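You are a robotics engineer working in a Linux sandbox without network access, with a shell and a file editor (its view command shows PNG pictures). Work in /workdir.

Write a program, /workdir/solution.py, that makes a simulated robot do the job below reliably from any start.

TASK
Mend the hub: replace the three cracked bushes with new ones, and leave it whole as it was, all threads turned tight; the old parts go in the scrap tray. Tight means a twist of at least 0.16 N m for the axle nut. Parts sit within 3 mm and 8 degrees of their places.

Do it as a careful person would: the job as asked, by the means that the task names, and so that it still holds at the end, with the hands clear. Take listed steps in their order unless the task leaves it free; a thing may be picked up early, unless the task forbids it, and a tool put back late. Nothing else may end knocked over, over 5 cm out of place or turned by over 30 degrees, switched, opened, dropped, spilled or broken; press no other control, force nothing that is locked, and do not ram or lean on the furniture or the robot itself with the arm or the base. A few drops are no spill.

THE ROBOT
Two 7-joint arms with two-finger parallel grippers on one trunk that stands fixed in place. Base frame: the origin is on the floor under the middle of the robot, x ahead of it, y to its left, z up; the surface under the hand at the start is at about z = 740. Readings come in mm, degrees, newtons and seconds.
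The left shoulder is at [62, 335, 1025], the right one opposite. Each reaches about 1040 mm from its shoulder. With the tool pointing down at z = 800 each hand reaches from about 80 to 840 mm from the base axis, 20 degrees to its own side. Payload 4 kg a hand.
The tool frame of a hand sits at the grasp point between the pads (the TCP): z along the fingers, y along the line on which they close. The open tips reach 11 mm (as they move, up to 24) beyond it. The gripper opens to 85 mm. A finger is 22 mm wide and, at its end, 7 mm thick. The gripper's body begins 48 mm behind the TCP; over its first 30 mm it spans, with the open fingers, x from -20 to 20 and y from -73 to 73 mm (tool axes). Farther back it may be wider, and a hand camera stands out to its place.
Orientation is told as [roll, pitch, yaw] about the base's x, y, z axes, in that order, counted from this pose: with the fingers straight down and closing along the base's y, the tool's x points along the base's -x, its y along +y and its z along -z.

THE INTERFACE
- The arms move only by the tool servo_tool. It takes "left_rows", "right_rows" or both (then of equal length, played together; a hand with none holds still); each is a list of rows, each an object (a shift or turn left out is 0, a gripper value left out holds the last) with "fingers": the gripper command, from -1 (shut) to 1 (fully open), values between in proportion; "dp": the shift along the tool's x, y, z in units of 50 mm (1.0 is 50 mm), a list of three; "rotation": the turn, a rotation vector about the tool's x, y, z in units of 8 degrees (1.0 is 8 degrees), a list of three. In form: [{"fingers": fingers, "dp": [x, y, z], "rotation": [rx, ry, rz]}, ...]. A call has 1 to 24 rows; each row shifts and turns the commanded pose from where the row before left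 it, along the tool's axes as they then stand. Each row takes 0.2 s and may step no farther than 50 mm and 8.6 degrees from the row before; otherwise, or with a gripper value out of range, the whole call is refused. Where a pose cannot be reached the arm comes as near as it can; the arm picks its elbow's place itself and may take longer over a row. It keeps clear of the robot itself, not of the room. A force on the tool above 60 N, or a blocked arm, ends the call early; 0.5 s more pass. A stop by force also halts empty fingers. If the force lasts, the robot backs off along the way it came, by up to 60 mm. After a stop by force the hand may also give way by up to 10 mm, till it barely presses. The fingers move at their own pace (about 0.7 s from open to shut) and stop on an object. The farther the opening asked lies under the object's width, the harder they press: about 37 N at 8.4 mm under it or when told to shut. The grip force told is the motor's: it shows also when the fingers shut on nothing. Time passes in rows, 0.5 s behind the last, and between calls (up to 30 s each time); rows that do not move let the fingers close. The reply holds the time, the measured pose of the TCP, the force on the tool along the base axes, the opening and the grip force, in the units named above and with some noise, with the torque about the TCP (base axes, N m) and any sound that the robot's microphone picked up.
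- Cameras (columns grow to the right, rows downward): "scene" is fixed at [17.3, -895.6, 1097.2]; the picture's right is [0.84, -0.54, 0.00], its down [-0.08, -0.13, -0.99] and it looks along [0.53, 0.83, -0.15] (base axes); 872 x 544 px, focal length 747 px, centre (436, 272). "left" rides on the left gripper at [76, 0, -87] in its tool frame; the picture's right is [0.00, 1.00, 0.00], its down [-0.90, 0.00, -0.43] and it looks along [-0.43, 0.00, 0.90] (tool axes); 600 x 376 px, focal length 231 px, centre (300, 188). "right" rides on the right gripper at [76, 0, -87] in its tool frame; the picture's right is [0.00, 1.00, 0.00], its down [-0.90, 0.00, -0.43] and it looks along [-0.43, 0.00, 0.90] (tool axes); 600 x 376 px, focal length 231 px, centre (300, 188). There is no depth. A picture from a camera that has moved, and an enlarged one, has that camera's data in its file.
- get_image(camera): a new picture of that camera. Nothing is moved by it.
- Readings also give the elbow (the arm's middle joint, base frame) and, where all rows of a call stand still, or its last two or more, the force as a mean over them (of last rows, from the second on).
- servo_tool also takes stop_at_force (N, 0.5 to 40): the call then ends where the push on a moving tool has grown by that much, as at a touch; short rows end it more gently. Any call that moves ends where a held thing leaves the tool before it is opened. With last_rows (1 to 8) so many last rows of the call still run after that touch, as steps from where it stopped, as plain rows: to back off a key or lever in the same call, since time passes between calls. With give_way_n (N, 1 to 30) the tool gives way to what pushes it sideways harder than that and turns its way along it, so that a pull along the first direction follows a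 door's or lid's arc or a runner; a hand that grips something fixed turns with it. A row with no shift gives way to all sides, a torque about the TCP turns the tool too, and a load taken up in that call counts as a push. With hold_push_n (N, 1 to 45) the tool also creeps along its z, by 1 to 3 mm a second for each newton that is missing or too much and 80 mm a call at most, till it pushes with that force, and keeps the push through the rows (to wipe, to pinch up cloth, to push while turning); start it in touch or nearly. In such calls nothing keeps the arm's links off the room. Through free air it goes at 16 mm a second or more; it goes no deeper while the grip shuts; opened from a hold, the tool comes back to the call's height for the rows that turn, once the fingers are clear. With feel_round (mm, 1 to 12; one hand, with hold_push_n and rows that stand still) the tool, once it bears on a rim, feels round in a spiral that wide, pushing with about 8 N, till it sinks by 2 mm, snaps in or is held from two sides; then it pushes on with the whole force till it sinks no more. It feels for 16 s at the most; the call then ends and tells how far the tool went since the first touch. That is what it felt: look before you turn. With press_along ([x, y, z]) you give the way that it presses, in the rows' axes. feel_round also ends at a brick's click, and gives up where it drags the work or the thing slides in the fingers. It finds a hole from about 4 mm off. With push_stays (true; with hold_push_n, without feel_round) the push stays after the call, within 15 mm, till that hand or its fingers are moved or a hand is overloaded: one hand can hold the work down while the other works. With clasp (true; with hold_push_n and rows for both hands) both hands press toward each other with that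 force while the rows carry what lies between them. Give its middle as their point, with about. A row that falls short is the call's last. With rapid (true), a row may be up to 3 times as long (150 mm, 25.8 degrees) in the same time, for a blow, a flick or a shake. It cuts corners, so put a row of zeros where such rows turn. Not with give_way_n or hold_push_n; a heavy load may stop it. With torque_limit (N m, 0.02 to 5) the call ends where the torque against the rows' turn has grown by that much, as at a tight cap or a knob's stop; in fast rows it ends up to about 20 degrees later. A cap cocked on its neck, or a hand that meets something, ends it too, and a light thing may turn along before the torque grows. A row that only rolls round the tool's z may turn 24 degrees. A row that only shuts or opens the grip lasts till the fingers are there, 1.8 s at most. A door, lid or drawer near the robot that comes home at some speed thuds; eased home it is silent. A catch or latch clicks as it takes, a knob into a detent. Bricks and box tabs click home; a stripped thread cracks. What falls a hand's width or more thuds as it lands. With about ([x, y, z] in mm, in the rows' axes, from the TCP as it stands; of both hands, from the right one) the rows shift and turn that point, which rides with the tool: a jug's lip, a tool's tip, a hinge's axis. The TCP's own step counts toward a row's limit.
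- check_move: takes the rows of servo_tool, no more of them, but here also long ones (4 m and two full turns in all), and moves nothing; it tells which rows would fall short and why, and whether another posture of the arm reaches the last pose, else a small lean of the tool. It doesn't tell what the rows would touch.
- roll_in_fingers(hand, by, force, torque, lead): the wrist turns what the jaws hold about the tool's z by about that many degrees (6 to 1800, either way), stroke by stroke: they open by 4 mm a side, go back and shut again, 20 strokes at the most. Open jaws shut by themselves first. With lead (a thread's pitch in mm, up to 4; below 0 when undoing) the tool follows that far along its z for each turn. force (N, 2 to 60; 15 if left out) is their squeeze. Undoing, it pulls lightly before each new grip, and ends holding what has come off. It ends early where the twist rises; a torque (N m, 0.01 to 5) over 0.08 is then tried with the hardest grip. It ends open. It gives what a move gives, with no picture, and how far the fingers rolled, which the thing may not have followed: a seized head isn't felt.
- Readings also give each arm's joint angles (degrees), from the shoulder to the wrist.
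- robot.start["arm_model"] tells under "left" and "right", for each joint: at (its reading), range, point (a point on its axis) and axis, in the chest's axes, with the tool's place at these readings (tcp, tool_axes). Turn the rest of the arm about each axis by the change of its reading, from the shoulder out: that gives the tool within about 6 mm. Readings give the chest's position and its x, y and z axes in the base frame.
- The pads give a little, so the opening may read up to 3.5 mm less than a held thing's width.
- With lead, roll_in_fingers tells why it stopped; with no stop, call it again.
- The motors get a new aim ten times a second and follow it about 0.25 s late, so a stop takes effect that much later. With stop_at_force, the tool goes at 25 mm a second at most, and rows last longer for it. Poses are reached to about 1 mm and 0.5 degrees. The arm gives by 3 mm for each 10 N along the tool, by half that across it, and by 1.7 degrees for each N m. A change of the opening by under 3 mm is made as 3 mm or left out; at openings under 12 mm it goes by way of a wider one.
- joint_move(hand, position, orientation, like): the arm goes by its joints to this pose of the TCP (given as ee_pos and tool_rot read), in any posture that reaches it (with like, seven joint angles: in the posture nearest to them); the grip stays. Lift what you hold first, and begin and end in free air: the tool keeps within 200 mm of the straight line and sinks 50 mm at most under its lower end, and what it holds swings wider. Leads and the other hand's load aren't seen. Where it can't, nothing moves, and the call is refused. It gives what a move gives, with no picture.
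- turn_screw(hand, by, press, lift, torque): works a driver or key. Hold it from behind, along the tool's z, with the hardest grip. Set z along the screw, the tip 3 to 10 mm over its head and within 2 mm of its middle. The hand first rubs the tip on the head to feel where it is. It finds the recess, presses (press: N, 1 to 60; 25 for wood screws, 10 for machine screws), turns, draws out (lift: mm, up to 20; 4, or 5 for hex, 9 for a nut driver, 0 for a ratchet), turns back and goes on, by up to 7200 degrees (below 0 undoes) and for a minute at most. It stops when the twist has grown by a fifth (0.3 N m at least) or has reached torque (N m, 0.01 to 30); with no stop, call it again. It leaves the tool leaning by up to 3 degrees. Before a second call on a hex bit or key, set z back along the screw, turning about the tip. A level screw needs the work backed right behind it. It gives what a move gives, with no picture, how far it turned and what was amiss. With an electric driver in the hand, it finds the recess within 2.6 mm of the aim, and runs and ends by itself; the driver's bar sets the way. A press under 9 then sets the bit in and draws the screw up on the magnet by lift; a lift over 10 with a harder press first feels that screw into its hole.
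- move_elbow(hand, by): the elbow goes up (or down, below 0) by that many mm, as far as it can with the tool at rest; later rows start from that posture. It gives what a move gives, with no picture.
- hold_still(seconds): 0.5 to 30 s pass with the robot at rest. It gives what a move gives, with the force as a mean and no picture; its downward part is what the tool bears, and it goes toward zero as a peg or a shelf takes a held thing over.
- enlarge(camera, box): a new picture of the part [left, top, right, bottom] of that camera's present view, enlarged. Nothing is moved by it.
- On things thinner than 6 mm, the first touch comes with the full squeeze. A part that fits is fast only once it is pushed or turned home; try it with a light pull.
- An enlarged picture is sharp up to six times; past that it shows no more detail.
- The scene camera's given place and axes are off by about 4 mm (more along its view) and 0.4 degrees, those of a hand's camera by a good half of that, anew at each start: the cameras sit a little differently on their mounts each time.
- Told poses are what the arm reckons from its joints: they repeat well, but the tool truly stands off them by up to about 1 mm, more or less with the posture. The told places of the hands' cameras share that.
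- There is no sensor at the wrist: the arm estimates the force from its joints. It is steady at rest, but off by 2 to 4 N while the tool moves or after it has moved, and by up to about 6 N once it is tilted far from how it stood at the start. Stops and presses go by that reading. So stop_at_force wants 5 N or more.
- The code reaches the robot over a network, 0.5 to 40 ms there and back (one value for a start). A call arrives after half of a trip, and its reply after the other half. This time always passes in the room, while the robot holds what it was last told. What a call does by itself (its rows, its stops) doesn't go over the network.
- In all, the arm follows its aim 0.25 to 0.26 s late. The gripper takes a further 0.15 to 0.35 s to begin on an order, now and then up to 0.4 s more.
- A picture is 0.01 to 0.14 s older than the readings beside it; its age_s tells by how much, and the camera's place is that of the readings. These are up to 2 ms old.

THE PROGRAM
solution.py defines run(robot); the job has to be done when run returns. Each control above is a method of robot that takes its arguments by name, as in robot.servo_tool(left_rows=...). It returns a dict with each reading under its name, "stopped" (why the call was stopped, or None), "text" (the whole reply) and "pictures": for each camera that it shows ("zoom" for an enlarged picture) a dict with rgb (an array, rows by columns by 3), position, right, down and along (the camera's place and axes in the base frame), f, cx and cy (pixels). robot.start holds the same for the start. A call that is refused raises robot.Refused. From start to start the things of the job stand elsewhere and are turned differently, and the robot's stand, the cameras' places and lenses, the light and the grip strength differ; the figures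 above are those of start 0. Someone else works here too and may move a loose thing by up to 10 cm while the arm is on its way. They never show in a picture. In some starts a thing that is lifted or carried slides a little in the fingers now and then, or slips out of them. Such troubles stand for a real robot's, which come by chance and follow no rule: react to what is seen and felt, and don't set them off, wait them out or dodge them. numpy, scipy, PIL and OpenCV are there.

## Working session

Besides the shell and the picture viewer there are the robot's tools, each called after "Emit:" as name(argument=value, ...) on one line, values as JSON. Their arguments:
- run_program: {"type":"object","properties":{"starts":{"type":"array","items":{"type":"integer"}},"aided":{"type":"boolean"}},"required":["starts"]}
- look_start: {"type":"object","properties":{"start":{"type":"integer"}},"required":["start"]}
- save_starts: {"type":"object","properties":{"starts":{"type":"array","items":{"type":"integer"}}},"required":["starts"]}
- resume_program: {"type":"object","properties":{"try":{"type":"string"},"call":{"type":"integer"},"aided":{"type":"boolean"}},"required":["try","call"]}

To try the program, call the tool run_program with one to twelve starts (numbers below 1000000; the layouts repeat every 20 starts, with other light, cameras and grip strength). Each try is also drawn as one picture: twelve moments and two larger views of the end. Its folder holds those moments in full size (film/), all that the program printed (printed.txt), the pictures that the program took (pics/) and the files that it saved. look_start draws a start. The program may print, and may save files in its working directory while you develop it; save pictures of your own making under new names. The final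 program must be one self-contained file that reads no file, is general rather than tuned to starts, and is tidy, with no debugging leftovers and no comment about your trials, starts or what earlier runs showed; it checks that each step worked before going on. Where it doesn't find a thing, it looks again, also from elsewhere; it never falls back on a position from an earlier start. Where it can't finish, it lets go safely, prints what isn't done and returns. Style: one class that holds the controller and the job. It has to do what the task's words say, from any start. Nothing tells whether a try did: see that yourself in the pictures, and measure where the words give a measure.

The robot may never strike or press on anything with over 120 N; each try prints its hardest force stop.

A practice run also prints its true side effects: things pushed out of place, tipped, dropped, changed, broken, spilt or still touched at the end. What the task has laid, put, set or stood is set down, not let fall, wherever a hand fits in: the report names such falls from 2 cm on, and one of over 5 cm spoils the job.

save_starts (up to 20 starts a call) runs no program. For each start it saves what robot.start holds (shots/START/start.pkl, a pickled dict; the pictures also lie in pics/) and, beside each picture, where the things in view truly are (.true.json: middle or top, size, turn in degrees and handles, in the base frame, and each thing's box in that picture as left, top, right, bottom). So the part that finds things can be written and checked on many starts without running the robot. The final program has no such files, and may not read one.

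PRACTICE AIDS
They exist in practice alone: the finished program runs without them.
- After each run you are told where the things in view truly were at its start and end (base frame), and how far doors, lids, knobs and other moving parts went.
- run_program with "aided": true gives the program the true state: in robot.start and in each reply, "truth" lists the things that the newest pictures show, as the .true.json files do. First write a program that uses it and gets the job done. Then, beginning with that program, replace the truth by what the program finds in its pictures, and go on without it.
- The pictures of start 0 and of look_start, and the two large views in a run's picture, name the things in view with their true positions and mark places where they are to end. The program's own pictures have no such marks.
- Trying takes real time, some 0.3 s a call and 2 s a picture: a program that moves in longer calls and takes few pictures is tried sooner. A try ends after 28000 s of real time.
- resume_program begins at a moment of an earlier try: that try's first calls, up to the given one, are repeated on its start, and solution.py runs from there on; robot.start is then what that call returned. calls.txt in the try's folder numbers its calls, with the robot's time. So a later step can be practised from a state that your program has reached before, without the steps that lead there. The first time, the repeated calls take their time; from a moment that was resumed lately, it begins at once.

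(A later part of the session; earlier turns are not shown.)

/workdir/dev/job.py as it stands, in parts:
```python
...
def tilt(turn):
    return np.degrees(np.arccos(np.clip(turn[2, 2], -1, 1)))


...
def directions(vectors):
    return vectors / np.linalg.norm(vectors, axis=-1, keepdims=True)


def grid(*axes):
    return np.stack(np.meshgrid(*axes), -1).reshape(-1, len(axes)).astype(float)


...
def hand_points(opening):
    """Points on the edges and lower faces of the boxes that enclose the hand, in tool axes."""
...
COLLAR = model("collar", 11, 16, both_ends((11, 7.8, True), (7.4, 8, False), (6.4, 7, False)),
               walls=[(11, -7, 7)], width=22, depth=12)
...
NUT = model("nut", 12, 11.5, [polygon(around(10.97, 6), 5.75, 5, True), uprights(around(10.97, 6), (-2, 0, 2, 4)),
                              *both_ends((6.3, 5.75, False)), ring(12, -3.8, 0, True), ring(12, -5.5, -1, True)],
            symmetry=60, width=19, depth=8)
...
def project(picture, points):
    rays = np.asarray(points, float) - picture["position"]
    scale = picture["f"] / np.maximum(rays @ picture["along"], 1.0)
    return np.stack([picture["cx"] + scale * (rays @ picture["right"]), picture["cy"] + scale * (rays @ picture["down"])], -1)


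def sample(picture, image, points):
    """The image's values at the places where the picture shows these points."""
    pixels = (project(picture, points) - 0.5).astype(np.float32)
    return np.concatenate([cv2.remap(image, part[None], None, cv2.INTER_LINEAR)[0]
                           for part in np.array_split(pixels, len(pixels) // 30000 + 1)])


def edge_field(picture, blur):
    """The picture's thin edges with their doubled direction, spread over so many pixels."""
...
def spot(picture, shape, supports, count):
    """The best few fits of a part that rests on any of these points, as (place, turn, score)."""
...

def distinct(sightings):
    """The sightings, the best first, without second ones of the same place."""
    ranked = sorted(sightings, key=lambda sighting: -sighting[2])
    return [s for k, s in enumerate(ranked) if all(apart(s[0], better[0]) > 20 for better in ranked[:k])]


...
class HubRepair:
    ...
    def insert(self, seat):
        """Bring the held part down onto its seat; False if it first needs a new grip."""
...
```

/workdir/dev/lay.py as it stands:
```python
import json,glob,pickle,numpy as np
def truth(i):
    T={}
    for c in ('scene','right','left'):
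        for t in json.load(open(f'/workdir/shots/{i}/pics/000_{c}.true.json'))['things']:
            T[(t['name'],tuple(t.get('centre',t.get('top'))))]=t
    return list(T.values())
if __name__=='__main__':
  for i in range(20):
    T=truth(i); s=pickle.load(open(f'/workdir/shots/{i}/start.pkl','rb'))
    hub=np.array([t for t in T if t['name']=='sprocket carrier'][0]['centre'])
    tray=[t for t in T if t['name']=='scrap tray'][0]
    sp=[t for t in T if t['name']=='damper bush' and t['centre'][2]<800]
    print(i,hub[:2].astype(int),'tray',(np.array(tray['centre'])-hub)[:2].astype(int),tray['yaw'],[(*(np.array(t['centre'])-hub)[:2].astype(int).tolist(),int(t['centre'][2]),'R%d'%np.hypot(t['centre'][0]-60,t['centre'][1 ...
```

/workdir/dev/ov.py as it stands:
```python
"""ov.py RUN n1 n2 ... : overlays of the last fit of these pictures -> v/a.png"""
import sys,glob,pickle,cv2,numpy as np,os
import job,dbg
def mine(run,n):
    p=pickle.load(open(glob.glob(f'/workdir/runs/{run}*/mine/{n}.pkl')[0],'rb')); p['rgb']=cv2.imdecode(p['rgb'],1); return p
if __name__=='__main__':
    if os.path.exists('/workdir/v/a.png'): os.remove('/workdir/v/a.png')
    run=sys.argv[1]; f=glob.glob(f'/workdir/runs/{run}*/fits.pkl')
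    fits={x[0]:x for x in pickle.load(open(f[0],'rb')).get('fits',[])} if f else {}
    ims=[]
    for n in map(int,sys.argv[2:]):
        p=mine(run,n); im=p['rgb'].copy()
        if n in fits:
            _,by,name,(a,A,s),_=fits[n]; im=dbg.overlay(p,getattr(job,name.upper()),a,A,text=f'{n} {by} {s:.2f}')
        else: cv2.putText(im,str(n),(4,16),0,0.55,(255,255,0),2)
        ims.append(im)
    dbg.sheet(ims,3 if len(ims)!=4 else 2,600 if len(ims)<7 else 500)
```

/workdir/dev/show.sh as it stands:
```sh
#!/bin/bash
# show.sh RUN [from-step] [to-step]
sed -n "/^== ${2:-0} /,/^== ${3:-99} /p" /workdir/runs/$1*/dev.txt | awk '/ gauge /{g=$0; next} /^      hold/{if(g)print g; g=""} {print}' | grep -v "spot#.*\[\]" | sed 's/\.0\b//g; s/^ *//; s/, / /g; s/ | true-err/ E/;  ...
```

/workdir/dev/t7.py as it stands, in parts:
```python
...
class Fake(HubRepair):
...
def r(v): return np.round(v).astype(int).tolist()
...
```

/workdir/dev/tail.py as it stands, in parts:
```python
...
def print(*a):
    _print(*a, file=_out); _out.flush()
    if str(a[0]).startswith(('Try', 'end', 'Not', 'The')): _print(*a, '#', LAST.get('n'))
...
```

Emit:
run_program(starts=[85,95,98,105,115,107,113,119,104,108,100,101], aided=true)

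```text
start 85: the program ran to its end; ended at 754 s after 456 calls; force stops 0; side effects: none; picture: runs/032_start85/film.png
truly, at the start (base frame, mm): damper bush middle [503.0, 188.0, 765.0], turned 94.0 degrees; damper bush middle [497.0, 267.0, 754.0], turned 5.0 degrees; damper bush middle [584.0, 263.0, 754.0], turned 1.0 degrees; sprocket carrier middle [503.0, -45.0, 844.0], turned -90.0 degrees; axle collar middle [503.0, -45.0, 876.0], turned -90.0 degrees; thick washer middle [503.0, -45.0, 886.0], turned -90.0 degrees; axle nut middle [503.0, -45.0, 894.0], turned -90.0 degrees; cracked bush middle [474.0, -16.0, 825.0], turned -90.0 degrees; scrap top [383.0, 150.0, 756.0], turned -90.0 degrees; rear hub middle [503.0, -45.0, 828.0], turned -90.0 degrees; rear hub board middle [478.0, -45.0, 750.0], turned -90.0 degrees; scrap tray middle [383.0, 150.0, 767.0], turned -90.0 degrees
truly, at the end (base frame, mm): damper bush middle [531.0, -17.0, 825.0], turned 64.0 degrees; damper bush middle [473.0, -16.0, 825.0], turned -17.0 degrees; damper bush middle [531.0, -74.0, 825.0], turned 40.0 degrees; sprocket carrier middle [502.0, -45.0, 844.0], turned -90.0 degrees; axle collar middle [503.0, -45.0, 876.0], turned -105.0 degrees; thick washer middle [503.0, -45.0, 886.0], turned -89.0 degrees; axle nut middle [502.0, -45.0, 894.0], turned 119.0 degrees; cracked bush middle [383.0, 150.0, 769.0], turned -135.0 degrees; cracked bush middle [382.0, 188.0, 769.0], turned -45.0 degrees; cracked bush middle [383.0, 114.0, 769.0], turned -120.0 degrees; scrap top [383.0, 150.0, 756.0], turned -90.0 degrees; rear hub middle [502.0, -45.0, 828.0], turned -90.0 degrees; rear hub board middle [477.0, -45.0, 750.0], turned -90.0 degrees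; scrap tray middle [383.0, 150.0, 767.0], turned -90.0 degrees; rear hub leaflet middle [770.0, 42.0, 873.0], turned -95.0 degrees
Trying to tighten the nut: the hand met something on its way down # 386
The hub is mended. # 456
end call 456 t 754.1 real 836 # 456

start 95: the program ran to its end; ended at 683 s after 409 calls; force stops 0; side effects: none; picture: runs/032_start95/film.png
truly, at the start (base frame, mm): damper bush middle [692.0, 162.0, 754.0], turned 0.0 degrees; damper bush middle [721.0, -178.0, 765.0], turned -160.0 degrees; damper bush middle [633.0, 151.0, 753.0], turned 74.0 degrees; sprocket carrier middle [603.0, -145.0, 844.0], turned -90.0 degrees; axle collar middle [603.0, -145.0, 876.0], turned -90.0 degrees; thick washer middle [603.0, -145.0, 886.0], turned -90.0 degrees; axle nut middle [603.0, -145.0, 894.0], turned -90.0 degrees; cracked bush middle [632.0, -116.0, 825.0], turned -90.0 degrees; cracked bush middle [574.0, -116.0, 825.0], turned -90.0 degrees; scrap top [507.0, 32.0, 756.0], turned -38.0 degrees; scrap tray middle [507.0, 32.0, 767.0], turned -38.0 degrees; rear hub middle [603.0, -145.0, 828.0], turned -90.0 degrees
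truly, at the end (base frame, mm): damper bush middle [575.0, -116.0, 825.0], turned -22.0 degrees; damper bush middle [633.0, -116.0, 825.0], turned 110.0 degrees; damper bush middle [633.0, -174.0, 825.0], turned 124.0 degrees; sprocket carrier middle [604.0, -145.0, 844.0], turned -90.0 degrees; axle collar middle [603.0, -145.0, 876.0], turned -91.0 degrees; thick washer middle [604.0, -145.0, 886.0], turned -105.0 degrees; axle nut middle [604.0, -145.0, 894.0], turned 104.0 degrees; cracked bush middle [510.0, 31.0, 769.0], turned -90.0 degrees; cracked bush middle [479.0, 55.0, 769.0], turned -165.0 degrees; cracked bush middle [537.0, 9.0, 769.0], turned -75.0 degrees; scrap top [508.0, 32.0, 756.0], turned -38.0 degrees; rear hub middle [604.0, -145.0, 828.0], turned -90.0 degrees; rear hub board middle [579.0, -145.0, 750.0], turned -90.0 degrees; scrap tray middle [508.0, 32.0, 767.0], turned -38.0 degrees; rear hub leaflet middle [872.0, -60.0, 873.0], turned -93.0 degrees
The hub is mended. # 409
end call 409 t 682.9 real 738 # 409

start 98: the program ran to its end; ended at 746 s after 402 calls; force stops 0; side effects: none; picture: runs/032_start98/film.png
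truly, at the start (base frame, mm): damper bush middle [607.0, 91.0, 765.0], turned -14.0 degrees; damper bush middle [490.0, 164.0, 754.0], turned 179.0 degrees; damper bush middle [580.0, 165.0, 754.0], turned 179.0 degrees; sprocket carrier middle [503.0, -145.0, 844.0], turned -90.0 degrees; axle collar middle [503.0, -145.0, 876.0], turned -90.0 degrees; thick washer middle [503.0, -145.0, 886.0], turned -90.0 degrees; axle nut middle [503.0, -145.0, 894.0], turned -90.0 degrees; cracked bush middle [474.0, -116.0, 825.0], turned -90.0 degrees; scrap top [383.0, 50.0, 756.0], turned -90.0 degrees; scrap tray middle [383.0, 50.0, 767.0], turned -90.0 degrees; rear hub middle [503.0, -145.0, 828.0], turned -90.0 degrees; rear hub board middle [478.0, -145.0, 750.0], turned -90.0 degrees; blue work shirt middle [609.0, 397.0, 788.0], its own corners (two of the hem, then the upper outer ends) [[621.0, 491.0, 748.0], [625.0, 382.0, 746.0], [499.0, 503.0, 756.0], [682.0, 452.0, 745.0]], the middle of its top edge [552.0, 296.0, 748.0], 12% lying open; orange washing basket middle [585.0, 394.0, 782.0], turned -103.0 degrees
truly, at the end (base frame, mm): damper bush middle [532.0, -116.0, 825.0], turned -44.0 degrees; damper bush middle [532.0, -174.0, 825.0], turned -130.0 degrees; damper bush middle [474.0, -116.0, 825.0], turned -174.0 degrees; sprocket carrier middle [503.0, -145.0, 844.0], turned -90.0 degrees; axle collar middle [503.0, -145.0, 876.0], turned -107.0 degrees; thick washer middle [503.0, -145.0, 886.0], turned -120.0 degrees; axle nut middle [503.0, -145.0, 894.0], turned 109.0 degrees; cracked bush middle [384.0, 51.0, 769.0], turned -135.0 degrees; cracked bush middle [382.0, 90.0, 769.0], turned -45.0 degrees; cracked bush middle [384.0, 13.0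, 769.0], turned -120.0 degrees; scrap top [383.0, 50.0, 756.0], turned -90.0 degrees; rear hub middle [503.0, -145.0, 828.0], turned -90.0 degrees; rear hub board middle [478.0, -145.0, 750.0], turned -90.0 degrees; scrap tray middle [383.0, 50.0, 767.0], turned -90.0 degrees; rear hub leaflet middle [778.0, -62.0, 873.0], turned -97.0 degrees
The hub is mended. # 402
end call 402 t 746.0 real 821 # 402

start 105: the program ran to its end; ended at 728 s after 390 calls; force stops 0; side effects: none; picture: runs/032_start105/film.png
truly, at the start (base frame, mm): damper bush middle [503.0, 188.0, 765.0], turned 94.0 degrees; damper bush middle [497.0, 267.0, 754.0], turned 5.0 degrees; damper bush middle [584.0, 263.0, 754.0], turned 1.0 degrees; sprocket carrier middle [503.0, -45.0, 844.0], turned -90.0 degrees; axle collar middle [503.0, -45.0, 876.0], turned -90.0 degrees; thick washer middle [503.0, -45.0, 886.0], turned -90.0 degrees; axle nut middle [503.0, -45.0, 894.0], turned -90.0 degrees; cracked bush middle [532.0, -16.0, 825.0], turned -90.0 degrees; cracked bush middle [474.0, -16.0, 825.0], turned -90.0 degrees; scrap top [383.0, 150.0, 756.0], turned -90.0 degrees; scrap tray middle [383.0, 150.0, 767.0], turned -90.0 degrees; rear hub middle [503.0, -45.0, 828.0], turned -90.0 degrees; rear hub board middle [478.0, -45.0, 750.0], turned -90.0 degrees; blue work shirt middle [618.0, 470.0, 788.0], its own corners (two of the hem, then the upper outer ends) [[614.0, 565.0, 748.0], [636.0, 458.0, 746.0], [492.0, 556.0, 756.0], [681.0, 536.0, 745.0]], the middle of its top edge [579.0, 361.0, 748.0], 12% lying open
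truly, at the end (base frame, mm): damper bush middle [532.0, -16.0, 825.0], turned 49.0 degrees; damper bush middle [532.0, -74.0, 825.0], turned -33.0 degrees; damper bush middle [474.0, -16.0, 825.0], turned 39.0 degrees; sprocket carrier middle [503.0, -45.0, 844.0], turned -90.0 degrees; axle collar middle [503.0, -45.0, 876.0], turned -105.0 degrees; thick washer middle [503.0, -46.0, 886.0], turned -90.0 degrees; axle nut middle [503.0, -45.0, 894.0], turned 117.0 degrees; cracked bush middle [384.0, 150.0, 769.0], turned -135.0 degrees; cracked bush middle [384.0, 186.0, 769.0], turned -45.0 degrees; cracked bush middle [384.0, 114.0, 769.0], turned -121.0 degrees; scrap top [383.0, 150.0, 756.0], turned -90.0 degrees; rear hub middle [503.0, -45.0, 828.0], turned -90.0 degrees; rear hub board middle [478.0, -45.0, 750.0], turned -90.0 degrees; scrap tray middle [383.0, 150.0, 767.0], turned -90.0 degrees; rear hub leaflet middle [770.0, 42.0, 873.0], turned -95.0 degrees
The hub is mended. # 390
end call 390 t 727.7 real 771 # 390

start 115: the program ran to its end; ended at 709 s after 417 calls; force stops 0; side effects: none; picture: runs/032_start115/film.png
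truly, at the start (base frame, mm): damper bush middle [692.0, 162.0, 754.0], turned 0.0 degrees; damper bush middle [721.0, -178.0, 765.0], turned -160.0 degrees; damper bush middle [633.0, 151.0, 753.0], turned 74.0 degrees; sprocket carrier middle [603.0, -145.0, 844.0], turned -90.0 degrees; axle collar middle [603.0, -145.0, 876.0], turned -90.0 degrees; thick washer middle [603.0, -145.0, 886.0], turned -90.0 degrees; axle nut middle [603.0, -145.0, 894.0], turned -90.0 degrees; cracked bush middle [574.0, -116.0, 825.0], turned -90.0 degrees; scrap top [507.0, 32.0, 756.0], turned -38.0 degrees; scrap tray middle [507.0, 32.0, 767.0], turned -38.0 degrees; rear hub middle [603.0, -145.0, 828.0], turned -90.0 degrees; rear hub board middle [578.0, -145.0, 750.0], turned -90.0 degrees
truly, at the end (base frame, mm): damper bush middle [632.0, -174.0, 825.0], turned -26.0 degrees; damper bush middle [574.0, -116.0, 825.0], turned 123.0 degrees; sprocket carrier middle [603.0, -145.0, 844.0], turned -90.0 degrees; axle collar middle [603.0, -145.0, 876.0], turned -90.0 degrees; thick washer middle [603.0, -145.0, 886.0], turned -105.0 degrees; axle nut middle [603.0, -145.0, 894.0], turned 105.0 degrees; cracked bush middle [507.0, 32.0, 769.0], turned -90.0 degrees; cracked bush middle [479.0, 56.0, 769.0], turned 15.0 degrees; cracked bush middle [535.0, 10.0, 769.0], turned -90.0 degrees; scrap top [508.0, 32.0, 756.0], turned -38.0 degrees; rear hub middle [603.0, -145.0, 828.0], turned -90.0 degrees; rear hub board middle [578.0, -145.0, 750.0], turned -90.0 degrees; scrap tray middle [508.0, 32.0, 767.0], turned -38.0 degrees; rear hub leaflet middle [872.0, -60.0, 873.0], turned -93.0 degrees
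Trying to fit new bush 2: the fingers missed the new bush # 212
The hub is mended. # 417
end call 417 t 708.9 real 712 # 417

start 107: the program ran to its end; ended at 725 s after 396 calls; force stops 0; side effects: none; picture: runs/032_start107/film.png
truly, at the start (base frame, mm): damper bush middle [579.0, -164.0, 765.0], turned -158.0 degrees; damper bush middle [539.0, -70.0, 765.0], turned -46.0 degrees; damper bush middle [461.0, 113.0, 754.0], turned 178.0 degrees; sprocket carrier middle [453.0, -195.0, 844.0], turned -90.0 degrees; axle collar middle [453.0, -195.0, 876.0], turned -90.0 degrees; thick washer middle [453.0, -195.0, 886.0], turned -90.0 degrees; axle nut middle [453.0, -195.0, 894.0], turned -90.0 degrees; scrap top [333.0, 0.0, 756.0], turned -90.0 degrees; rear hub middle [453.0, -195.0, 828.0], turned -90.0 degrees; rear hub leaflet middle [742.0, -137.0, 873.0], turned -96.0 degrees; scrap tray middle [333.0, 0.0, 767.0], turned -90.0 degrees; blue work shirt middle [660.0, 297.0, 788.0], its own corners (two of the hem, then the upper outer ends) [[633.0, 387.0, 748.0], [681.0, 290.0, 746.0], [516.0, 349.0, 756.0], [705.0, 376.0, 745.0]], the middle of its top edge [649.0, 181.0, 748.0], 12% lying open; rear hub board middle [428.0, -195.0, 750.0], turned -90.0 degrees; orange washing basket middle [639.0, 284.0, 782.0], turned -79.0 degrees
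truly, at the end (base frame, mm): damper bush middle [424.0, -166.0, 825.0], turned 172.0 degrees; damper bush middle [482.0, -166.0, 825.0], turned -76.0 degrees; damper bush middle [482.0, -224.0, 825.0], turned -84.0 degrees; sprocket carrier middle [453.0, -195.0, 844.0], turned -90.0 degrees; axle collar middle [454.0, -195.0, 876.0], turned -105.0 degrees; thick washer middle [453.0, -194.0, 886.0], turned -91.0 degrees; axle nut middle [453.0, -195.0, 894.0], turned 46.0 degrees; cracked bush middle [333.0, 0.0, 769.0], turned -134.0 degrees; cracked bush middle [333.0, 41.0, 769.0], turned -45.0 degrees; cracked bush middle [333.0, -36.0, 769.0], turned -120.0 degrees; scrap top [333.0, 0.0, 756.0], turned -90.0 degrees; rear hub middle [453.0, -195.0, 828.0], turned -90.0 degrees; rear hub board middle [428.0, -195.0, 750.0], turned -90.0 degrees; scrap tray middle [333.0, 0.0, 767.0], turned -90.0 degrees; rear hub leaflet middle [742.0, -137.0, 873.0], turned -96.0 degrees
The hub is mended. # 396
end call 396 t 725.2 real 846 # 396

start 113: the program ran to its end; ended at 767 s after 550 calls; force stops 0; side effects: none; picture: runs/032_start113/film.png
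truly, at the start (base frame, mm): damper bush middle [423.0, 131.0, 765.0], turned -112.0 degrees; damper bush middle [497.0, 216.0, 754.0], turned 1.0 degrees; damper bush middle [460.0, 18.0, 765.0], turned -43.0 degrees; sprocket carrier middle [453.0, -95.0, 844.0], turned -90.0 degrees; axle collar middle [453.0, -95.0, 876.0], turned -90.0 degrees; thick washer middle [453.0, -95.0, 886.0], turned -90.0 degrees; axle nut middle [453.0, -95.0, 894.0], turned -90.0 degrees; scrap top [333.0, 100.0, 756.0], turned -90.0 degrees; rear hub middle [453.0, -95.0, 828.0], turned -90.0 degrees; scrap tray middle [333.0, 100.0, 767.0], turned -90.0 degrees; rear hub board middle [428.0, -95.0, 750.0], turned -90.0 degrees
truly, at the end (base frame, mm): damper bush middle [424.0, -66.0, 825.0], turned 173.0 degrees; damper bush middle [482.0, -124.0, 825.0], turned 120.0 degrees; damper bush middle [482.0, -66.0, 825.0], turned -87.0 degrees; sprocket carrier middle [453.0, -95.0, 844.0], turned -90.0 degrees; axle collar middle [338.0, 24.0, 763.0], turned 90.0 degrees; thick washer middle [418.0, -227.0, 754.0], turned 17.0 degrees; axle nut middle [307.0, -50.0, 758.0], turned 161.0 degrees; cracked bush middle [334.0, 100.0, 769.0], turned -135.0 degrees; cracked bush middle [335.0, 137.0, 769.0], turned -45.0 degrees; cracked bush middle [335.0, 64.0, 769.0], turned -120.0 degrees; scrap top [333.0, 100.0, 756.0], turned -90.0 degrees; rear hub middle [453.0, -95.0, 828.0], turned -90.0 degrees; rear hub board middle [428.0, -95.0, 750.0], turned -90.0 degrees; scrap tray middle [333.0, 100.0, 767.0], turned -90.0 degrees; rear hub leaflet middle [722.0, -85.0, 873.0], turned -91.0 degrees
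Trying to put the collar back: the collar left the fingers # 298
Trying to put the collar back: the collar is not to be found # 356
Trying to put the collar back: the collar is not to be found # 418
Trying to put the collar back: the collar is not to be found # 478
Trying to put the collar back: the hand met something on its way down # 542
Trying to put the collar back: the hand met something on its way down # 549
Not done: put the collar back; put the washer back; tighten the nut; see cracked bush 1 in the tray; see cracked bush 2 in the tray; see cracked bush 3 in the tray # 550
end call 550 t 766.7 real 766 # 550

start 119: the program ran to its end; ended at 675 s after 390 calls; force stops 0; side effects: none; picture: runs/032_start119/film.png
truly, at the start (base frame, mm): damper bush middle [431.0, 204.0, 754.0], turned -2.0 degrees; damper bush middle [537.0, 23.0, 765.0], turned 145.0 degrees; damper bush middle [584.0, -12.0, 765.0], turned 180.0 degrees; sprocket carrier middle [453.0, -95.0, 844.0], turned -90.0 degrees; axle collar middle [453.0, -95.0, 876.0], turned -90.0 degrees; thick washer middle [453.0, -95.0, 886.0], turned -90.0 degrees; axle nut middle [453.0, -95.0, 894.0], turned -90.0 degrees; scrap top [333.0, 100.0, 756.0], turned -90.0 degrees; rear hub middle [453.0, -95.0, 828.0], turned -90.0 degrees; rear hub board middle [428.0, -95.0, 750.0], turned -90.0 degrees; scrap tray middle [333.0, 100.0, 767.0], turned -90.0 degrees; rear hub leaflet middle [751.0, -115.0, 873.0], turned -95.0 degrees
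truly, at the end (base frame, mm): damper bush middle [482.0, -124.0, 825.0], turned 81.0 degrees; damper bush middle [424.0, -66.0, 825.0], turned -143.0 degrees; damper bush middle [482.0, -65.0, 825.0], turned 75.0 degrees; sprocket carrier middle [453.0, -95.0, 844.0], turned -90.0 degrees; axle collar middle [453.0, -95.0, 876.0], turned -90.0 degrees; thick washer middle [453.0, -95.0, 886.0], turned 34.0 degrees; axle nut middle [453.0, -95.0, 894.0], turned 128.0 degrees; cracked bush middle [334.0, 101.0, 769.0], turned -135.0 degrees; cracked bush middle [335.0, 141.0, 769.0], turned -45.0 degrees; cracked bush middle [333.0, 65.0, 769.0], turned -120.0 degrees; scrap top [333.0, 100.0, 756.0], turned -90.0 degrees; rear hub middle [453.0, -95.0, 828.0], turned -90.0 degrees; rear hub board middle [428.0, -95.0, 750.0], turned -90.0 degrees; scrap tray middle [333.0, 100.0, 767.0], turned -90.0 degrees; rear hub leaflet middle [751.0, -115.0, 873.0], turned -95.0 degrees
The hub is mended. # 390
end call 390 t 674.8 real 770 # 390

start 104: the program ran to its end; ended at 617 s after 345 calls; force stops 0; side effects: none; picture: runs/032_start104/film.png
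truly, at the start (base frame, mm): damper bush middle [653.0, 112.0, 765.0], turned 45.0 degrees; damper bush middle [663.0, 58.0, 765.0], turned 45.0 degrees; damper bush middle [673.0, -124.0, 765.0], turned -119.0 degrees; sprocket carrier middle [553.0, -95.0, 844.0], turned -90.0 degrees; axle collar middle [553.0, -95.0, 876.0], turned -90.0 degrees; thick washer middle [553.0, -95.0, 886.0], turned -90.0 degrees; axle nut middle [553.0, -95.0, 894.0], turned -90.0 degrees; scrap top [433.0, 100.0, 756.0], turned -90.0 degrees; scrap tray middle [433.0, 100.0, 767.0], turned -90.0 degrees; rear hub middle [553.0, -95.0, 828.0], turned -90.0 degrees
truly, at the end (base frame, mm): damper bush middle [524.0, -66.0, 825.0], turned -59.0 degrees; damper bush middle [582.0, -66.0, 825.0], turned -150.0 degrees; damper bush middle [582.0, -124.0, 825.0], turned -134.0 degrees; sprocket carrier middle [553.0, -95.0, 844.0], turned -90.0 degrees; axle collar middle [553.0, -95.0, 876.0], turned -105.0 degrees; thick washer middle [553.0, -95.0, 886.0], turned -90.0 degrees; axle nut middle [553.0, -95.0, 894.0], turned 110.0 degrees; cracked bush middle [433.0, 101.0, 769.0], turned -135.0 degrees; cracked bush middle [434.0, 64.0, 769.0], turned -45.0 degrees; cracked bush middle [433.0, 138.0, 769.0], turned -115.0 degrees; scrap top [433.0, 100.0, 756.0], turned -90.0 degrees; rear hub middle [553.0, -95.0, 828.0], turned -90.0 degrees; rear hub board middle [528.0, -95.0, 750.0], turned -90.0 degrees; scrap tray middle [433.0, 100.0, 767.0], turned -90.0 degrees; rear hub leaflet middle [833.0, -120.0, 873.0], turned -83.0 degrees
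The hub is mended. # 345
end call 345 t 617.4 real 677 # 345

start 108: the program ran to its end; ended at 646 s after 388 calls; force stops 0; side effects: none; picture: runs/032_start108/film.png
truly, at the start (base frame, mm): damper bush middle [504.0, 256.0, 753.0], turned 178.0 degrees; damper bush middle [621.0, 0.0, 765.0], turned 147.0 degrees; damper bush middle [565.0, 89.0, 765.0], turned 120.0 degrees; sprocket carrier middle [503.0, -45.0, 844.0], turned -90.0 degrees; axle collar middle [503.0, -45.0, 876.0], turned -90.0 degrees; thick washer middle [503.0, -45.0, 886.0], turned -90.0 degrees; axle nut middle [503.0, -45.0, 894.0], turned -90.0 degrees; cracked bush middle [474.0, -16.0, 825.0], turned -90.0 degrees; scrap top [404.0, 127.0, 756.0], turned -86.0 degrees; scrap tray middle [404.0, 127.0, 767.0], turned -86.0 degrees; rear hub middle [503.0, -45.0, 828.0], turned -90.0 degrees
truly, at the end (base frame, mm): damper bush middle [533.0, -75.0, 825.0], turned -137.0 degrees; damper bush middle [475.0, -16.0, 825.0], turned 107.0 degrees; damper bush middle [533.0, -16.0, 825.0], turned 76.0 degrees; sprocket carrier middle [504.0, -46.0, 844.0], turned -90.0 degrees; axle collar middle [504.0, -45.0, 876.0], turned -90.0 degrees; thick washer middle [503.0, -45.0, 886.0], turned -89.0 degrees; axle nut middle [504.0, -45.0, 894.0], turned 117.0 degrees; cracked bush middle [406.0, 126.0, 769.0], turned -135.0 degrees; cracked bush middle [403.0, 167.0, 769.0], turned -45.0 degrees; cracked bush middle [407.0, 91.0, 769.0], turned -120.0 degrees; scrap top [405.0, 127.0, 756.0], turned -86.0 degrees; rear hub middle [504.0, -45.0, 828.0], turned -90.0 degrees; rear hub board middle [479.0, -45.0, 750.0], turned -90.0 degrees; scrap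 tray middle [405.0, 127.0, 767.0], turned -86.0 degrees; rear hub leaflet middle [793.0, -64.0, 873.0], turned -79.0 degrees
Trying to fit new bush 2: the new bush left the fingers # 207
Trying to put the carrier back: the carrier left the fingers # 277
The hub is mended. # 388
end call 388 t 646.2 real 698 # 388

start 100: the program ran to its end; ended at 708 s after 342 calls; force stops 0; side effects: none; picture: runs/032_start100/film.png
truly, at the start (base frame, mm): damper bush middle [487.0, 70.0, 765.0], turned -179.0 degrees; damper bush middle [460.0, -26.0, 765.0], turned -30.0 degrees; damper bush middle [559.0, -257.0, 765.0], turned -97.0 degrees; sprocket carrier middle [453.0, -195.0, 844.0], turned -90.0 degrees; axle collar middle [453.0, -195.0, 876.0], turned -90.0 degrees; thick washer middle [453.0, -195.0, 886.0], turned -90.0 degrees; axle nut middle [453.0, -195.0, 894.0], turned -90.0 degrees; scrap top [378.0, -7.0, 756.0], turned -89.0 degrees; scrap tray middle [378.0, -7.0, 767.0], turned -89.0 degrees; rear hub middle [453.0, -195.0, 828.0], turned -90.0 degrees; rear hub leaflet middle [750.0, -211.0, 873.0], turned -81.0 degrees; rear hub board middle [428.0, -195.0, 750.0], turned -90.0 degrees
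truly, at the end (base frame, mm): damper bush middle [424.0, -166.0, 825.0], turned -164.0 degrees; damper bush middle [482.0, -225.0, 825.0], turned -76.0 degrees; damper bush middle [482.0, -166.0, 825.0], turned -158.0 degrees; sprocket carrier middle [453.0, -196.0, 844.0], turned -90.0 degrees; axle collar middle [453.0, -195.0, 876.0], turned -92.0 degrees; thick washer middle [453.0, -195.0, 886.0], turned 72.0 degrees; axle nut middle [453.0, -195.0, 894.0], turned 72.0 degrees; cracked bush middle [378.0, -7.0, 769.0], turned -135.0 degrees; cracked bush middle [379.0, 29.0, 769.0], turned -45.0 degrees; cracked bush middle [379.0, -43.0, 769.0], turned -120.0 degrees; scrap top [379.0, -7.0, 756.0], turned -89.0 degrees; rear hub middle [453.0, -195.0, 828.0], turned -90.0 degrees; rear hub board middle [428.0, -195.0, 750.0], turned -90.0 degrees; scrap tray middle [379.0, -7.0, 767.0], turned -89.0 degrees; rear hub leaflet middle [750.0, -211.0, 873.0], turned -81.0 degrees
The hub is mended. # 342
end call 342 t 707.9 real 776 # 342

start 101: the program ran to its end; ended at 675 s after 336 calls; force stops 0; side effects: none; picture: runs/032_start101/film.png
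truly, at the start (base frame, mm): damper bush middle [473.0, 73.0, 765.0], turned 53.0 degrees; damper bush middle [445.0, 131.0, 765.0], turned 138.0 degrees; damper bush middle [342.0, -101.0, 765.0], turned 66.0 degrees; sprocket carrier middle [453.0, -145.0, 844.0], turned -90.0 degrees; axle collar middle [453.0, -145.0, 876.0], turned -90.0 degrees; thick washer middle [453.0, -145.0, 886.0], turned -90.0 degrees; axle nut middle [453.0, -145.0, 894.0], turned -90.0 degrees; cracked bush middle [482.0, -116.0, 825.0], turned -90.0 degrees; cracked bush middle [424.0, -116.0, 825.0], turned -90.0 degrees; scrap top [333.0, 50.0, 756.0], turned -90.0 degrees; rear hub middle [453.0, -145.0, 828.0], turned -90.0 degrees; rear hub board middle [428.0, -145.0, 750.0], turned -90.0 degrees; scrap tray middle [333.0, 50.0, 767.0], turned -90.0 degrees; rear hub leaflet middle [710.0, -108.0, 873.0], turned -91.0 degrees
truly, at the end (base frame, mm): damper bush middle [424.0, -116.0, 825.0], turned 113.0 degrees; damper bush middle [482.0, -116.0, 825.0], turned 93.0 degrees; damper bush middle [482.0, -174.0, 825.0], turned 66.0 degrees; sprocket carrier middle [453.0, -145.0, 844.0], turned -90.0 degrees; axle collar middle [453.0, -145.0, 876.0], turned 74.0 degrees; thick washer middle [453.0, -145.0, 886.0], turned -92.0 degrees; axle nut middle [453.0, -145.0, 894.0], turned 50.0 degrees; cracked bush middle [332.0, 50.0, 769.0], turned -135.0 degrees; cracked bush middle [333.0, 87.0, 769.0], turned -45.0 degrees; cracked bush middle [333.0, 14.0, 769.0], turned -120.0 degrees; scrap top [333.0, 50.0, 756.0], turned -90.0 degrees; rear hub middle [453.0, -145.0, 828.0], turned -90.0 degrees; rear hub board middle [428.0, -145.0, 750.0], turned -90.0 degrees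; scrap tray middle [333.0, 50.0, 767.0], turned -90.0 degrees; rear hub leaflet middle [710.0, -108.0, 873.0], turned -91.0 degrees
The hub is mended. # 336
end call 336 t 675.1 real 731 # 336
```

```bash
cd /workdir/dev; ./show.sh 032_start113 15 16 130 | grep -v "^spot" | head -30; grep -E "^ *spot" ../runs/032_start113/dev.txt | grep -E "\[3[34][0-9]\.0, [123][0-9]\.0" | cut -c1-110 | head -8; sed -n '/^296 /,/^298 /p;/^540 /,/^542 /p' ../runs/032_start113/trace.txt | cut -c1-200; echo; ./show.sh 032_start85 17 18 130 | grep -v "^spot" | head -20; sed -n '/^384 /,/^387 /p' ../runs/032_start85/trace.txt | cut -c1-200
```

```text
== 15 put the collar back call 288 t 442.8 real 474
fit#291 look_at collar [329.8 -4.9 760] d [-0.4 -1.4 0] yaw -29.8 tilt 0 score 0.92 E [-0.2 0.1 0]
Trying to put the collar back: the collar left the fingers
fit#301 look_at collar [452.3 -96.1 881.7] d [-0.4 -1 5.7] yaw 0 tilt 0 score 0.12 E [114.3 -120.1 118.7]
fit#301 fit_cocked collar [447.2 -101.8 888] d [-5.6 -6.6 4] yaw 6 tilt 36.2 score 0.24 E [109.2 -125.8 125]
fit#301 fit_cocked collar [444 -107.1 876.8] d [-3.2 -5.3 -11.3] yaw 5.5 tilt 35.7 score 0.28 E [106 -131.1 113.8]
fit#305 look_at collar [332.8 4.7 760] d [3 9.6 0] yaw -29.8 tilt 0 score 0.12 E [-5.2 -19.3 -3]
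fit#308 find_tray tray [334.8 98.8 767] d [1.7 -5.1 0] yaw -89.8 tilt 0 score 0.91 E [1.8 -1.2 0]
fit#325 look_at collar [595 -615 751] d [3.5 -7.9 0] yaw -7.2 tilt 90 score 0.17 E [257 -639 -12]
fit#352 look_at collar [387.6 153.6 763] d [-4.9 -2 0] yaw 2.9 tilt 90 score 0.25 E [49.6 129.6 0]
fit#356 look_at collar [387.6 77.6 763] d [-5.2 7 0] yaw -4 tilt 90 score 0.22 E [49.6 53.6 0]
Trying to put the collar back: the collar is not to be found
fit#360 look_at collar [454.1 -95.2 879.6] d [1.3 -0.1 3.6] yaw 0 tilt 0 score 0.12 E [116.1 -119.2 116.6]
fit#360 fit_cocked collar [453 -96.1 883.8] d [0.2 -1 -0.2] yaw -0.4 tilt 11 score 0.16 E [115 -120.1 120.8]
fit#360 fit_cocked collar [472.4 -95.7 846] d [19.4 0.4 -37.8] yaw 0.5 tilt 5.4 score 0.31 E [134.4 -119.7 83]
fit#363 find_tray tray [335.9 98.5 767] d [2.6 -5.5 0] yaw -269.9 tilt 0 score 0.92 E [2.9 -1.5 0]
fit#380 look_at collar [596.5 -614.9 751] d [3.8 -3.5 0] yaw -171.9 tilt 90 score 0.19 E [258.5 -638.9 -12]
fit#407 look_at collar [388.8 154.6 763] d [-3.8 0.5 0] yaw -8.4 tilt 90 score 0.23 E [50.8 130.6 0]
fit#411 look_at collar [369.4 153.6 767] d [-3.4 4.9 0] yaw -184.8 tilt 90 score 0.27 E [31.4 129.6 4]
fit#414 look_at collar [388.1 135.5 763] d [-4.4 1.9 0] yaw -172.8 tilt 90 score 0.17 E [50.1 111.5 0]
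fit#418 look_at collar [387 72.3 763] d [-5.8 1.1 0] yaw -2.1 tilt 90 score 0.19 E [49 48.3 0]
Trying to put the collar back: the collar is not to be found
fit#422 look_at collar [455.4 -94.8 877.7] d [2.6 0.3 1.7] yaw 0 tilt 0 score 0.15 E [117.4 -118.8 114.7]
fit#422 fit_cocked collar [453.3 -95.6 883.9] d [0.5 -0.5 -0.1] yaw -0.5 tilt 10.2 score 0.17 E [115.3 -119.6 120.9]
fit#422 fit_cocked collar [463.3 -95.2 864] d [10 0.4 -19.8] yaw 0.2 tilt 8.4 score 0.26 E [125.3 -119.2 101]
fit#425 find_tray tray [334.7 98.3 767] d [1.4 -5.6 0] yaw 89.2 tilt 0 score 0.91 E [1.7 -1.7 0]
fit#442 look_at collar [591.5 -621.7 751] d [-0.5 -9.4 0] yaw -195.9 tilt 90 score 0.20 E [253.5 -645.7 -12]
fit#469 look_at collar [398.5 157.6 763] d [6.1 4.9 0] yaw -1.5 tilt 90 score 0.18 E [60.5 133.6 0]
fit#473 look_at collar [387 60.8 763] d [-5.7 -7.6 0] yaw -1.1 tilt 90 score 0.19 E [49 36.8 0]
fit#478 look_at collar [278 120.5 763] d [3.2 -7 0] yaw -185 tilt 90 score 0.41 E [-60 96.5 0]
    spot#311 collar [([329.0, -126.0, 763.0], 90, 0.57, 0.28), ([372.0, -36.0, 763.0], 90, 0.52, 0.23), ([372.
    spot#345 collar [([275.0, 139.0, 763.0], 90, 0.56, 0.34), ([275.0, 154.0, 763.0], 90, 0.53, 0.31), ([275.0
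    spot#366 collar [([320.0, -126.0, 763.0], 90, 0.58, 0.27), ([310.0, -126.0, 763.0], 90, 0.61, 0.28), ([371
    spot#428 collar [([329.0, -124.0, 763.0], 90, 0.5, 0.23), ([371.0, -38.0, 763.0], 90, 0.47, 0.22), ([373.0
    spot#486 collar [([329.0, -124.0, 763.0], 90, 0.54, 0.22), ([372.0, -36.0, 763.0], 90, 0.53, 0.23), ([372.
    spot#520 collar [([342.0, 28.0, 763.0], 90, 0.66, 0.36), ([275.0, 92.0, 763.0], 90, 0.55, 0.34), ([275.0, 
296 servo_tool 2 [] t 452.6 p [330.0, -4.6, 815.2] r [0.2, 0.0, -119.9] F [0.9, -0.6, -2.6] w 22.0 J [29, 38, -32, 108, 29, 42, -17]  
      pick_up goal [329.8, -4.9, 814.9, -119.9, 0.0] err [0.2, 0.3, 0.3] [-0.1, -0.2, -0.0]
297 servo_tool 1 [] t 453.4 p [329.8, -5.1, 824.6] r [0.2, 0.1, -119.9] F [-0.4, -0.6, -2.2] w 22.0 J [28, 37, -32, 108, 29, 43, -17]  
      travel goal [329.8, -4.9, 824.2, -119.9, 0.0] err [0.0, -0.2, 0.4] [-0.0, -0.2, -0.0]
298 servo_tool 10 [] t 455.3 p [402.7, -58.2, 929.1] r [-0.1, 0.2, -119.8] F [-0.6, -0.5, -1.8] w 0.0 J [12, 29, -38, 98, 20, 60, 3] stopped in row 8 (right hand): the held thing left the tool; the co
540 servo_tool 12 [] t 741.0 p [492.9, 369.4, 917.9] r [-0.2, 29.9, -86.2] F [0.2, 1.1, -0.2] w 33.9 J [43, 74, -66, 21, 46, 72, 34]  
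      settle goal [492.4, 369.1, 917.4, -86.1, 30.0] err [0.5, 0.3, 0.5] [-0.1, 0.2, -0.0]
541 servo_tool 23 [('stop_at_force', 10)] t 744.9 p [493.8, 368.6, 853.9] r [0.2, 30.4, -86.2] F [-1.1, -1.3, 0.1] w 33.9 J [39, 77, -64, 31, 46, 62, 31] stopped in row 17 (right hand): the force on t
      travel goal [492.4, 369.1, 802.8, -86.1, 30.0] err [1.4, -0.5, 51.1] [0.4, -0.1, -0.2]
542 servo_tool 2 [] t 746.0 p [492.3, 368.7, 916.0] r [0.1, 30.3, -86.3] F [0.3, -1.3, -0.5] w 33.9 J [42, 74, -64, 24, 44, 69, 32]  

== 17 tighten the nut call 333 t 507 real 489
fit#336 look_at nut [387.1 -133.7 757.8] d [5.8 0.2 0] yaw -15.2 tilt 0 score 0.10 E [28.1 66.3 -0.2]
fit#339 find_tray tray [381.9 148 767] d [-13 -7.4 0] yaw -89 tilt 0 score 0.88 E [-1.1 -2 0]
fit#355 look_at nut [627.1 -565.4 752.6] d [-6.3 -0.6 0] yaw -9.1 tilt 83 score 0.21 E [268.1 -365.4 -5.4]
fit#371 look_at nut [355.2 -198.6 757.8] d [-2.5 1.8 0] yaw -175.4 tilt 180 score 0.27 E [-3.8 1.4 -0.2]
fit#381 look_at nut [239.1 -261.4 752.6] d [-11.7 8.7 0] yaw -56 tilt 83 score 0.12 E [-119.9 -61.4 -5.4]
touch#385 in travel dz 20 F [-0.7 -1.3 4.1]
Trying to tighten the nut: the hand met something on its way down
fit#388 look_at nut [486.3 467.5 752.6] d [-3.9 0.1 0] yaw -171.1 tilt 83 score 0.27 E [127.3 667.5 -5.4]
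fit#391 find_tray tray [381.9 147.5 767] d [-13 -7.9 0] yaw -89.3 tilt 0 score 0.85 E [-1.1 -2.5 0]
fit#406 look_at nut [357.6 -200.3 757.8] d [0.6 1 0] yaw 61.7 tilt 0 score 0.97 E [-1.4 -0.3 -0.2]
fit#414 gauge nut [501.9 -46.1 922.8] d [-0 -0 -0] yaw 61.7 tilt 0.3 score 0.97 E [-1.1 -0.1 -0.2]
hold [-0.8 0 22.1] pitch -7.8 -> [-0.6 0.5 22.2] pitch -7.5
touch#417 in insert dz 4 F [0.5 -1 2.3]
fit#422 look_at nut [501.3 -45.8 904.5] d [-0.6 -0 0.5] yaw 61.4 tilt 0 score 0.99 E [-1.7 -0.8 0.5]
fit#446 look_at nut [501.3 -46.1 893.9] d [-0.4 -0.4 0.1] yaw 88.9 tilt 0 score 0.94 E [-0.7 -1.1 -0.1]
== 18 see cracked bush 1 in the tray call 446 t 744.4 real 828
384 servo_tool 14 [] t 563.5 p [490.9, 454.3, 911.6] r [-0.1, 54.5, -85.8] F [-0.9, -2.5, 0.6] w 31.2 J [36, 83, -80, 34, 48, 43, 38]  
      settle goal [491.2, 453.1, 914.4, -85.9, 55.0] err [-0.3, 1.2, -2.8] [-0.5, 0.0, 0.2]
385 servo_tool 24 [('stop_at_force', 10)] t 568.7 p [490.8, 454.5, 818.8] r [-0.3, 54.2, -86.2] F [-0.7, -1.3, 4.1] w 31.2 J [36, 90, -78, 35, 47, 36, 42] stopped in row 24 (right hand): the force on 
      travel goal [491.2, 453.1, 798.8, -85.9, 55.0] err [-0.4, 1.4, 20.0] [-0.8, 0.1, -0.0]
386 servo_tool 3 [] t 569.9 p [490.5, 454.5, 914.1] r [0.0, 54.9, -85.8] F [-0.8, -1.7, -0.2] w 31.2 J [36, 82, -77, 35, 44, 41, 39]  
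      travel goal [491.2, 453.1, 914.4, -85.9, 55.0] err [-0.7, 1.4, -0.3] [-0.1, -0.0, 0.1]
387 servo_tool 4 [] t 571.2 p [492.9, 454.0, 816.2] r [0.4, 53.6, -85.9] F [-3.5, -4.8, 20.1] w 30.8 J [36, 90, -77, 35, 46, 36, 42]  
```

```bash
cd /workdir/dev; cat > t10.py <<'EOF'
import ov,sys,glob,os,cv2,numpy as np
from job import *
run,name,lo,hi=sys.argv[1],sys.argv[2],int(sys.argv[3]),int(sys.argv[4]); place=np.array(eval(sys.argv[5]),float)
tiles=[]
for n in sorted(int(os.path.basename(f)[:-4]) for f in glob.glob(f'/workdir/runs/{run}/mine/*.pkl')):
    if lo<=n<=hi:
        p=ov.mine(run,n)
        if p['by']!='sightings': continue
        u,v=project(p,place).astype(int)
        if 20<u<580 and 20<v<356:
            im=cv2.copyMakeBorder(p['rgb'],60,60,60,60,0)[v:v+120,u:u+120]; im=cv2.resize(im,(240,240),interpolation=cv2.INTER_CUBIC).copy()
            cv2.putText(im,str(n),(3,16),0,0.6,(255,255,0),2); tiles.append(im)
tiles=(tiles+[tiles[0]*0]*6)[:6]
cv2.imwrite(f'/workdir/v/{name}.png',np.hstack(tiles)[...,::-1])
EOF
python3 t10.py 032_start113 r1 308 356 "(338,24,763)"; python3 t10.py 032_start85 r2 339 384 "(359,-200,758)"; python3 -c "
import cv2,numpy as np
cv2.imwrite('/workdir/v/a.png',np.vstack([cv2.imread('/workdir/v/r1.png'),cv2.imread('/workdir/v/r2.png')]))"; grep -E "^ *spot#3[4-7]" ../runs/032_start85/dev.txt | grep -oE "spot#[0-9]+|\(\[3[56][0-9]\.0, -(19|20)[0-9]\.0[^)]*\)" | tr '\n' ' '
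```

```text
spot#340 spot#341 spot#342 spot#343 spot#344 spot#345 spot#347 spot#348 spot#349 spot#350 spot#351 spot#352 spot#357 spot#358 spot#359 spot#360 spot#361 spot#362 spot#364 spot#365 spot#366 ([358.0, -200.0, 758.0], 180, 0.85, -0.02) spot#367 spot#368 spot#369 spot#373 spot#374 spot#375 spot#376 spot#377 spot#378 
```

View /workdir/v/a.png

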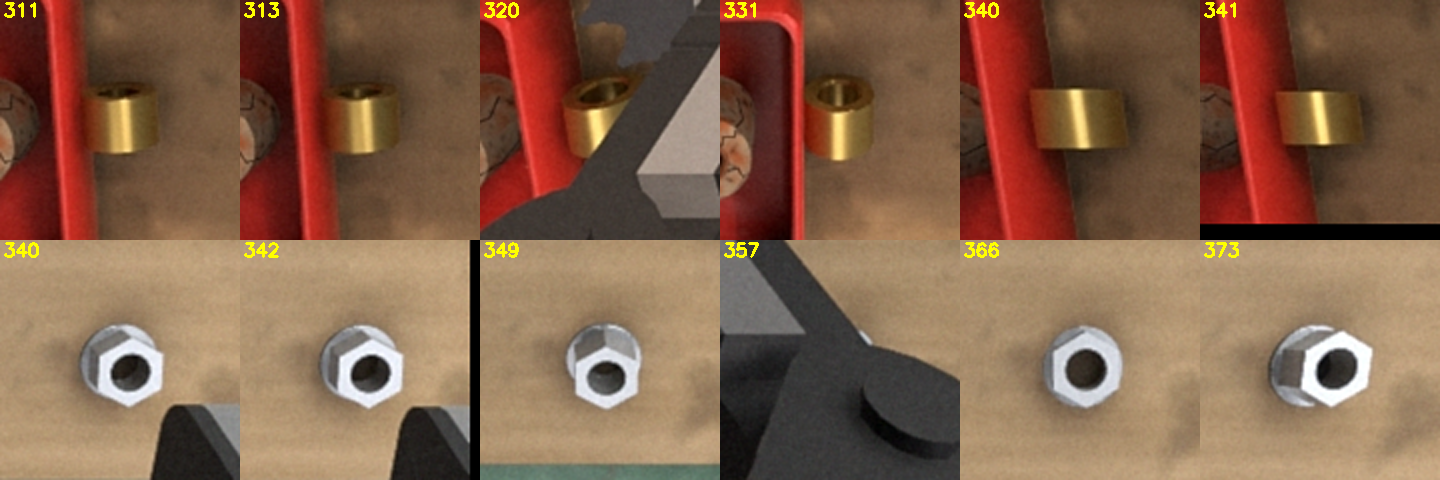

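```bash
cd /workdir/dev; cat > /tmp/d.py <<'EOF'
import sys; sys.path.insert(0,'/workdir/dev')
import ov
from t7 import *
for run,lay,shape,place,ns in (('032_start85',5,NUT,(359,-200,752),(340,342,349,366,373)),('032_start113',13,COLLAR,(338,24,752),(311,313,331,340,341))):
  j=Fake(lay); place=np.array(place,float)
  fingers=KDTree(directions(hand_points(85)-j.camera['position']))
  for n in ns:
    p=ov.mine(run,n); p.pop('fields',None); tcp,axes=p['tool']
    sup=place+grid(np.arange(-10,11,2.5),np.arange(-10,11,2.5),[0])
    size=int(2*shape.radius*p['f']/np.linalg.norm(place-p['position']))
    ed=cv2.blur(np.linalg.norm(edge_field(p,0),axis=2),(size,size))*size
    d,k=fingers.query(directions((place-tcp)@axes-j.camera['position']))
    print(run,n,'hid',round(d,3),r(hand_points(85)[k]),'edg',sample(p,ed,(place+Z*shape.height/2)[None]).round(1),[(r(a),round(tilt(A)),round(s,2)) for a,A,s in spot(p,shape,sup,1)], 'px/mm',round(size/2/shape.radius,2))
EOF
python3 /tmp/d.py; grep -E "spot#(349|373)" ../runs/032_start85/dev.txt | cut -c1-400
```

```text
032_start85 340 hid 0.032 [11, 42, 11] edg [7.6] [([357, -201, 758], 0, np.float64(0.92))] px/mm 1.46
032_start85 342 hid 0.032 [11, 42, 11] edg [7.6] [([357, -201, 758], 0, np.float64(0.92))] px/mm 1.46
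032_start85 349 hid 0.052 [55, 0, -67] edg [7.4] [([357, -201, 758], 0, np.float64(0.93))] px/mm 1.42
032_start85 366 hid 0.057 [70, 0, -67] edg [6.9] [([358, -200, 758], 180, np.float64(0.86))] px/mm 1.62
032_start85 373 hid 0.006 [70, 15, -67] edg [6.] [([357, -201, 758], 0, np.float64(0.96))] px/mm 1.29
032_start113 311 hid 0.098 [62, -8, -67] edg [6.] [([340, 24, 763], 90, np.float64(0.56))] px/mm 1.55
032_start113 313 hid 0.098 [62, -8, -67] edg [6.5] [([340, 24, 763], 90, np.float64(0.54))] px/mm 1.55
032_start113 331 hid 0.029 [55, 0, -67] edg [6.1] [([340, 25, 763], 90, np.float64(0.65))] px/mm 1.45
032_start113 340 hid 0.082 [70, -15, -67] edg [5.] [([337, 22, 763], 90, np.float64(0.4))] px/mm 1.36
032_start113 341 hid 0.082 [70, -15, -67] edg [5.] [([337, 22, 763], 90, np.float64(0.39))] px/mm 1.23
    spot#349 nut [([466.0, -119.0, 777.0], 83, 0.66, 0.27), ([541.0, -118.0, 777.0], 83, 0.65, 0.3), ([449.0, -119.0, 777.0], 83, 0.57, 0.26), ([520.0, -128.0, 765.0], 83, 0.44, 0.21), ([522.0, -243.0, 765.0], 83, 0.34, 0.2), ([501.0, -126.0, 765.0], 83, 0.39, 0.26)]
    spot#373 nut [([266.0, -272.0, 753.0], 83, 0.42, 0.06), ([325.0, -61.0, 765.0], 83, 0.45, 0.19), ([313.0, -263.0, 753.0], 83, 0.43, 0.15), ([311.0, -277.0, 753.0], 83, 0.46, -0.01), ([326.0, -274.0, 765.0], 83, 0.4, 0.18), ([311.0, -292.0, 753.0], 83, 0.46, -0.03)]
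```

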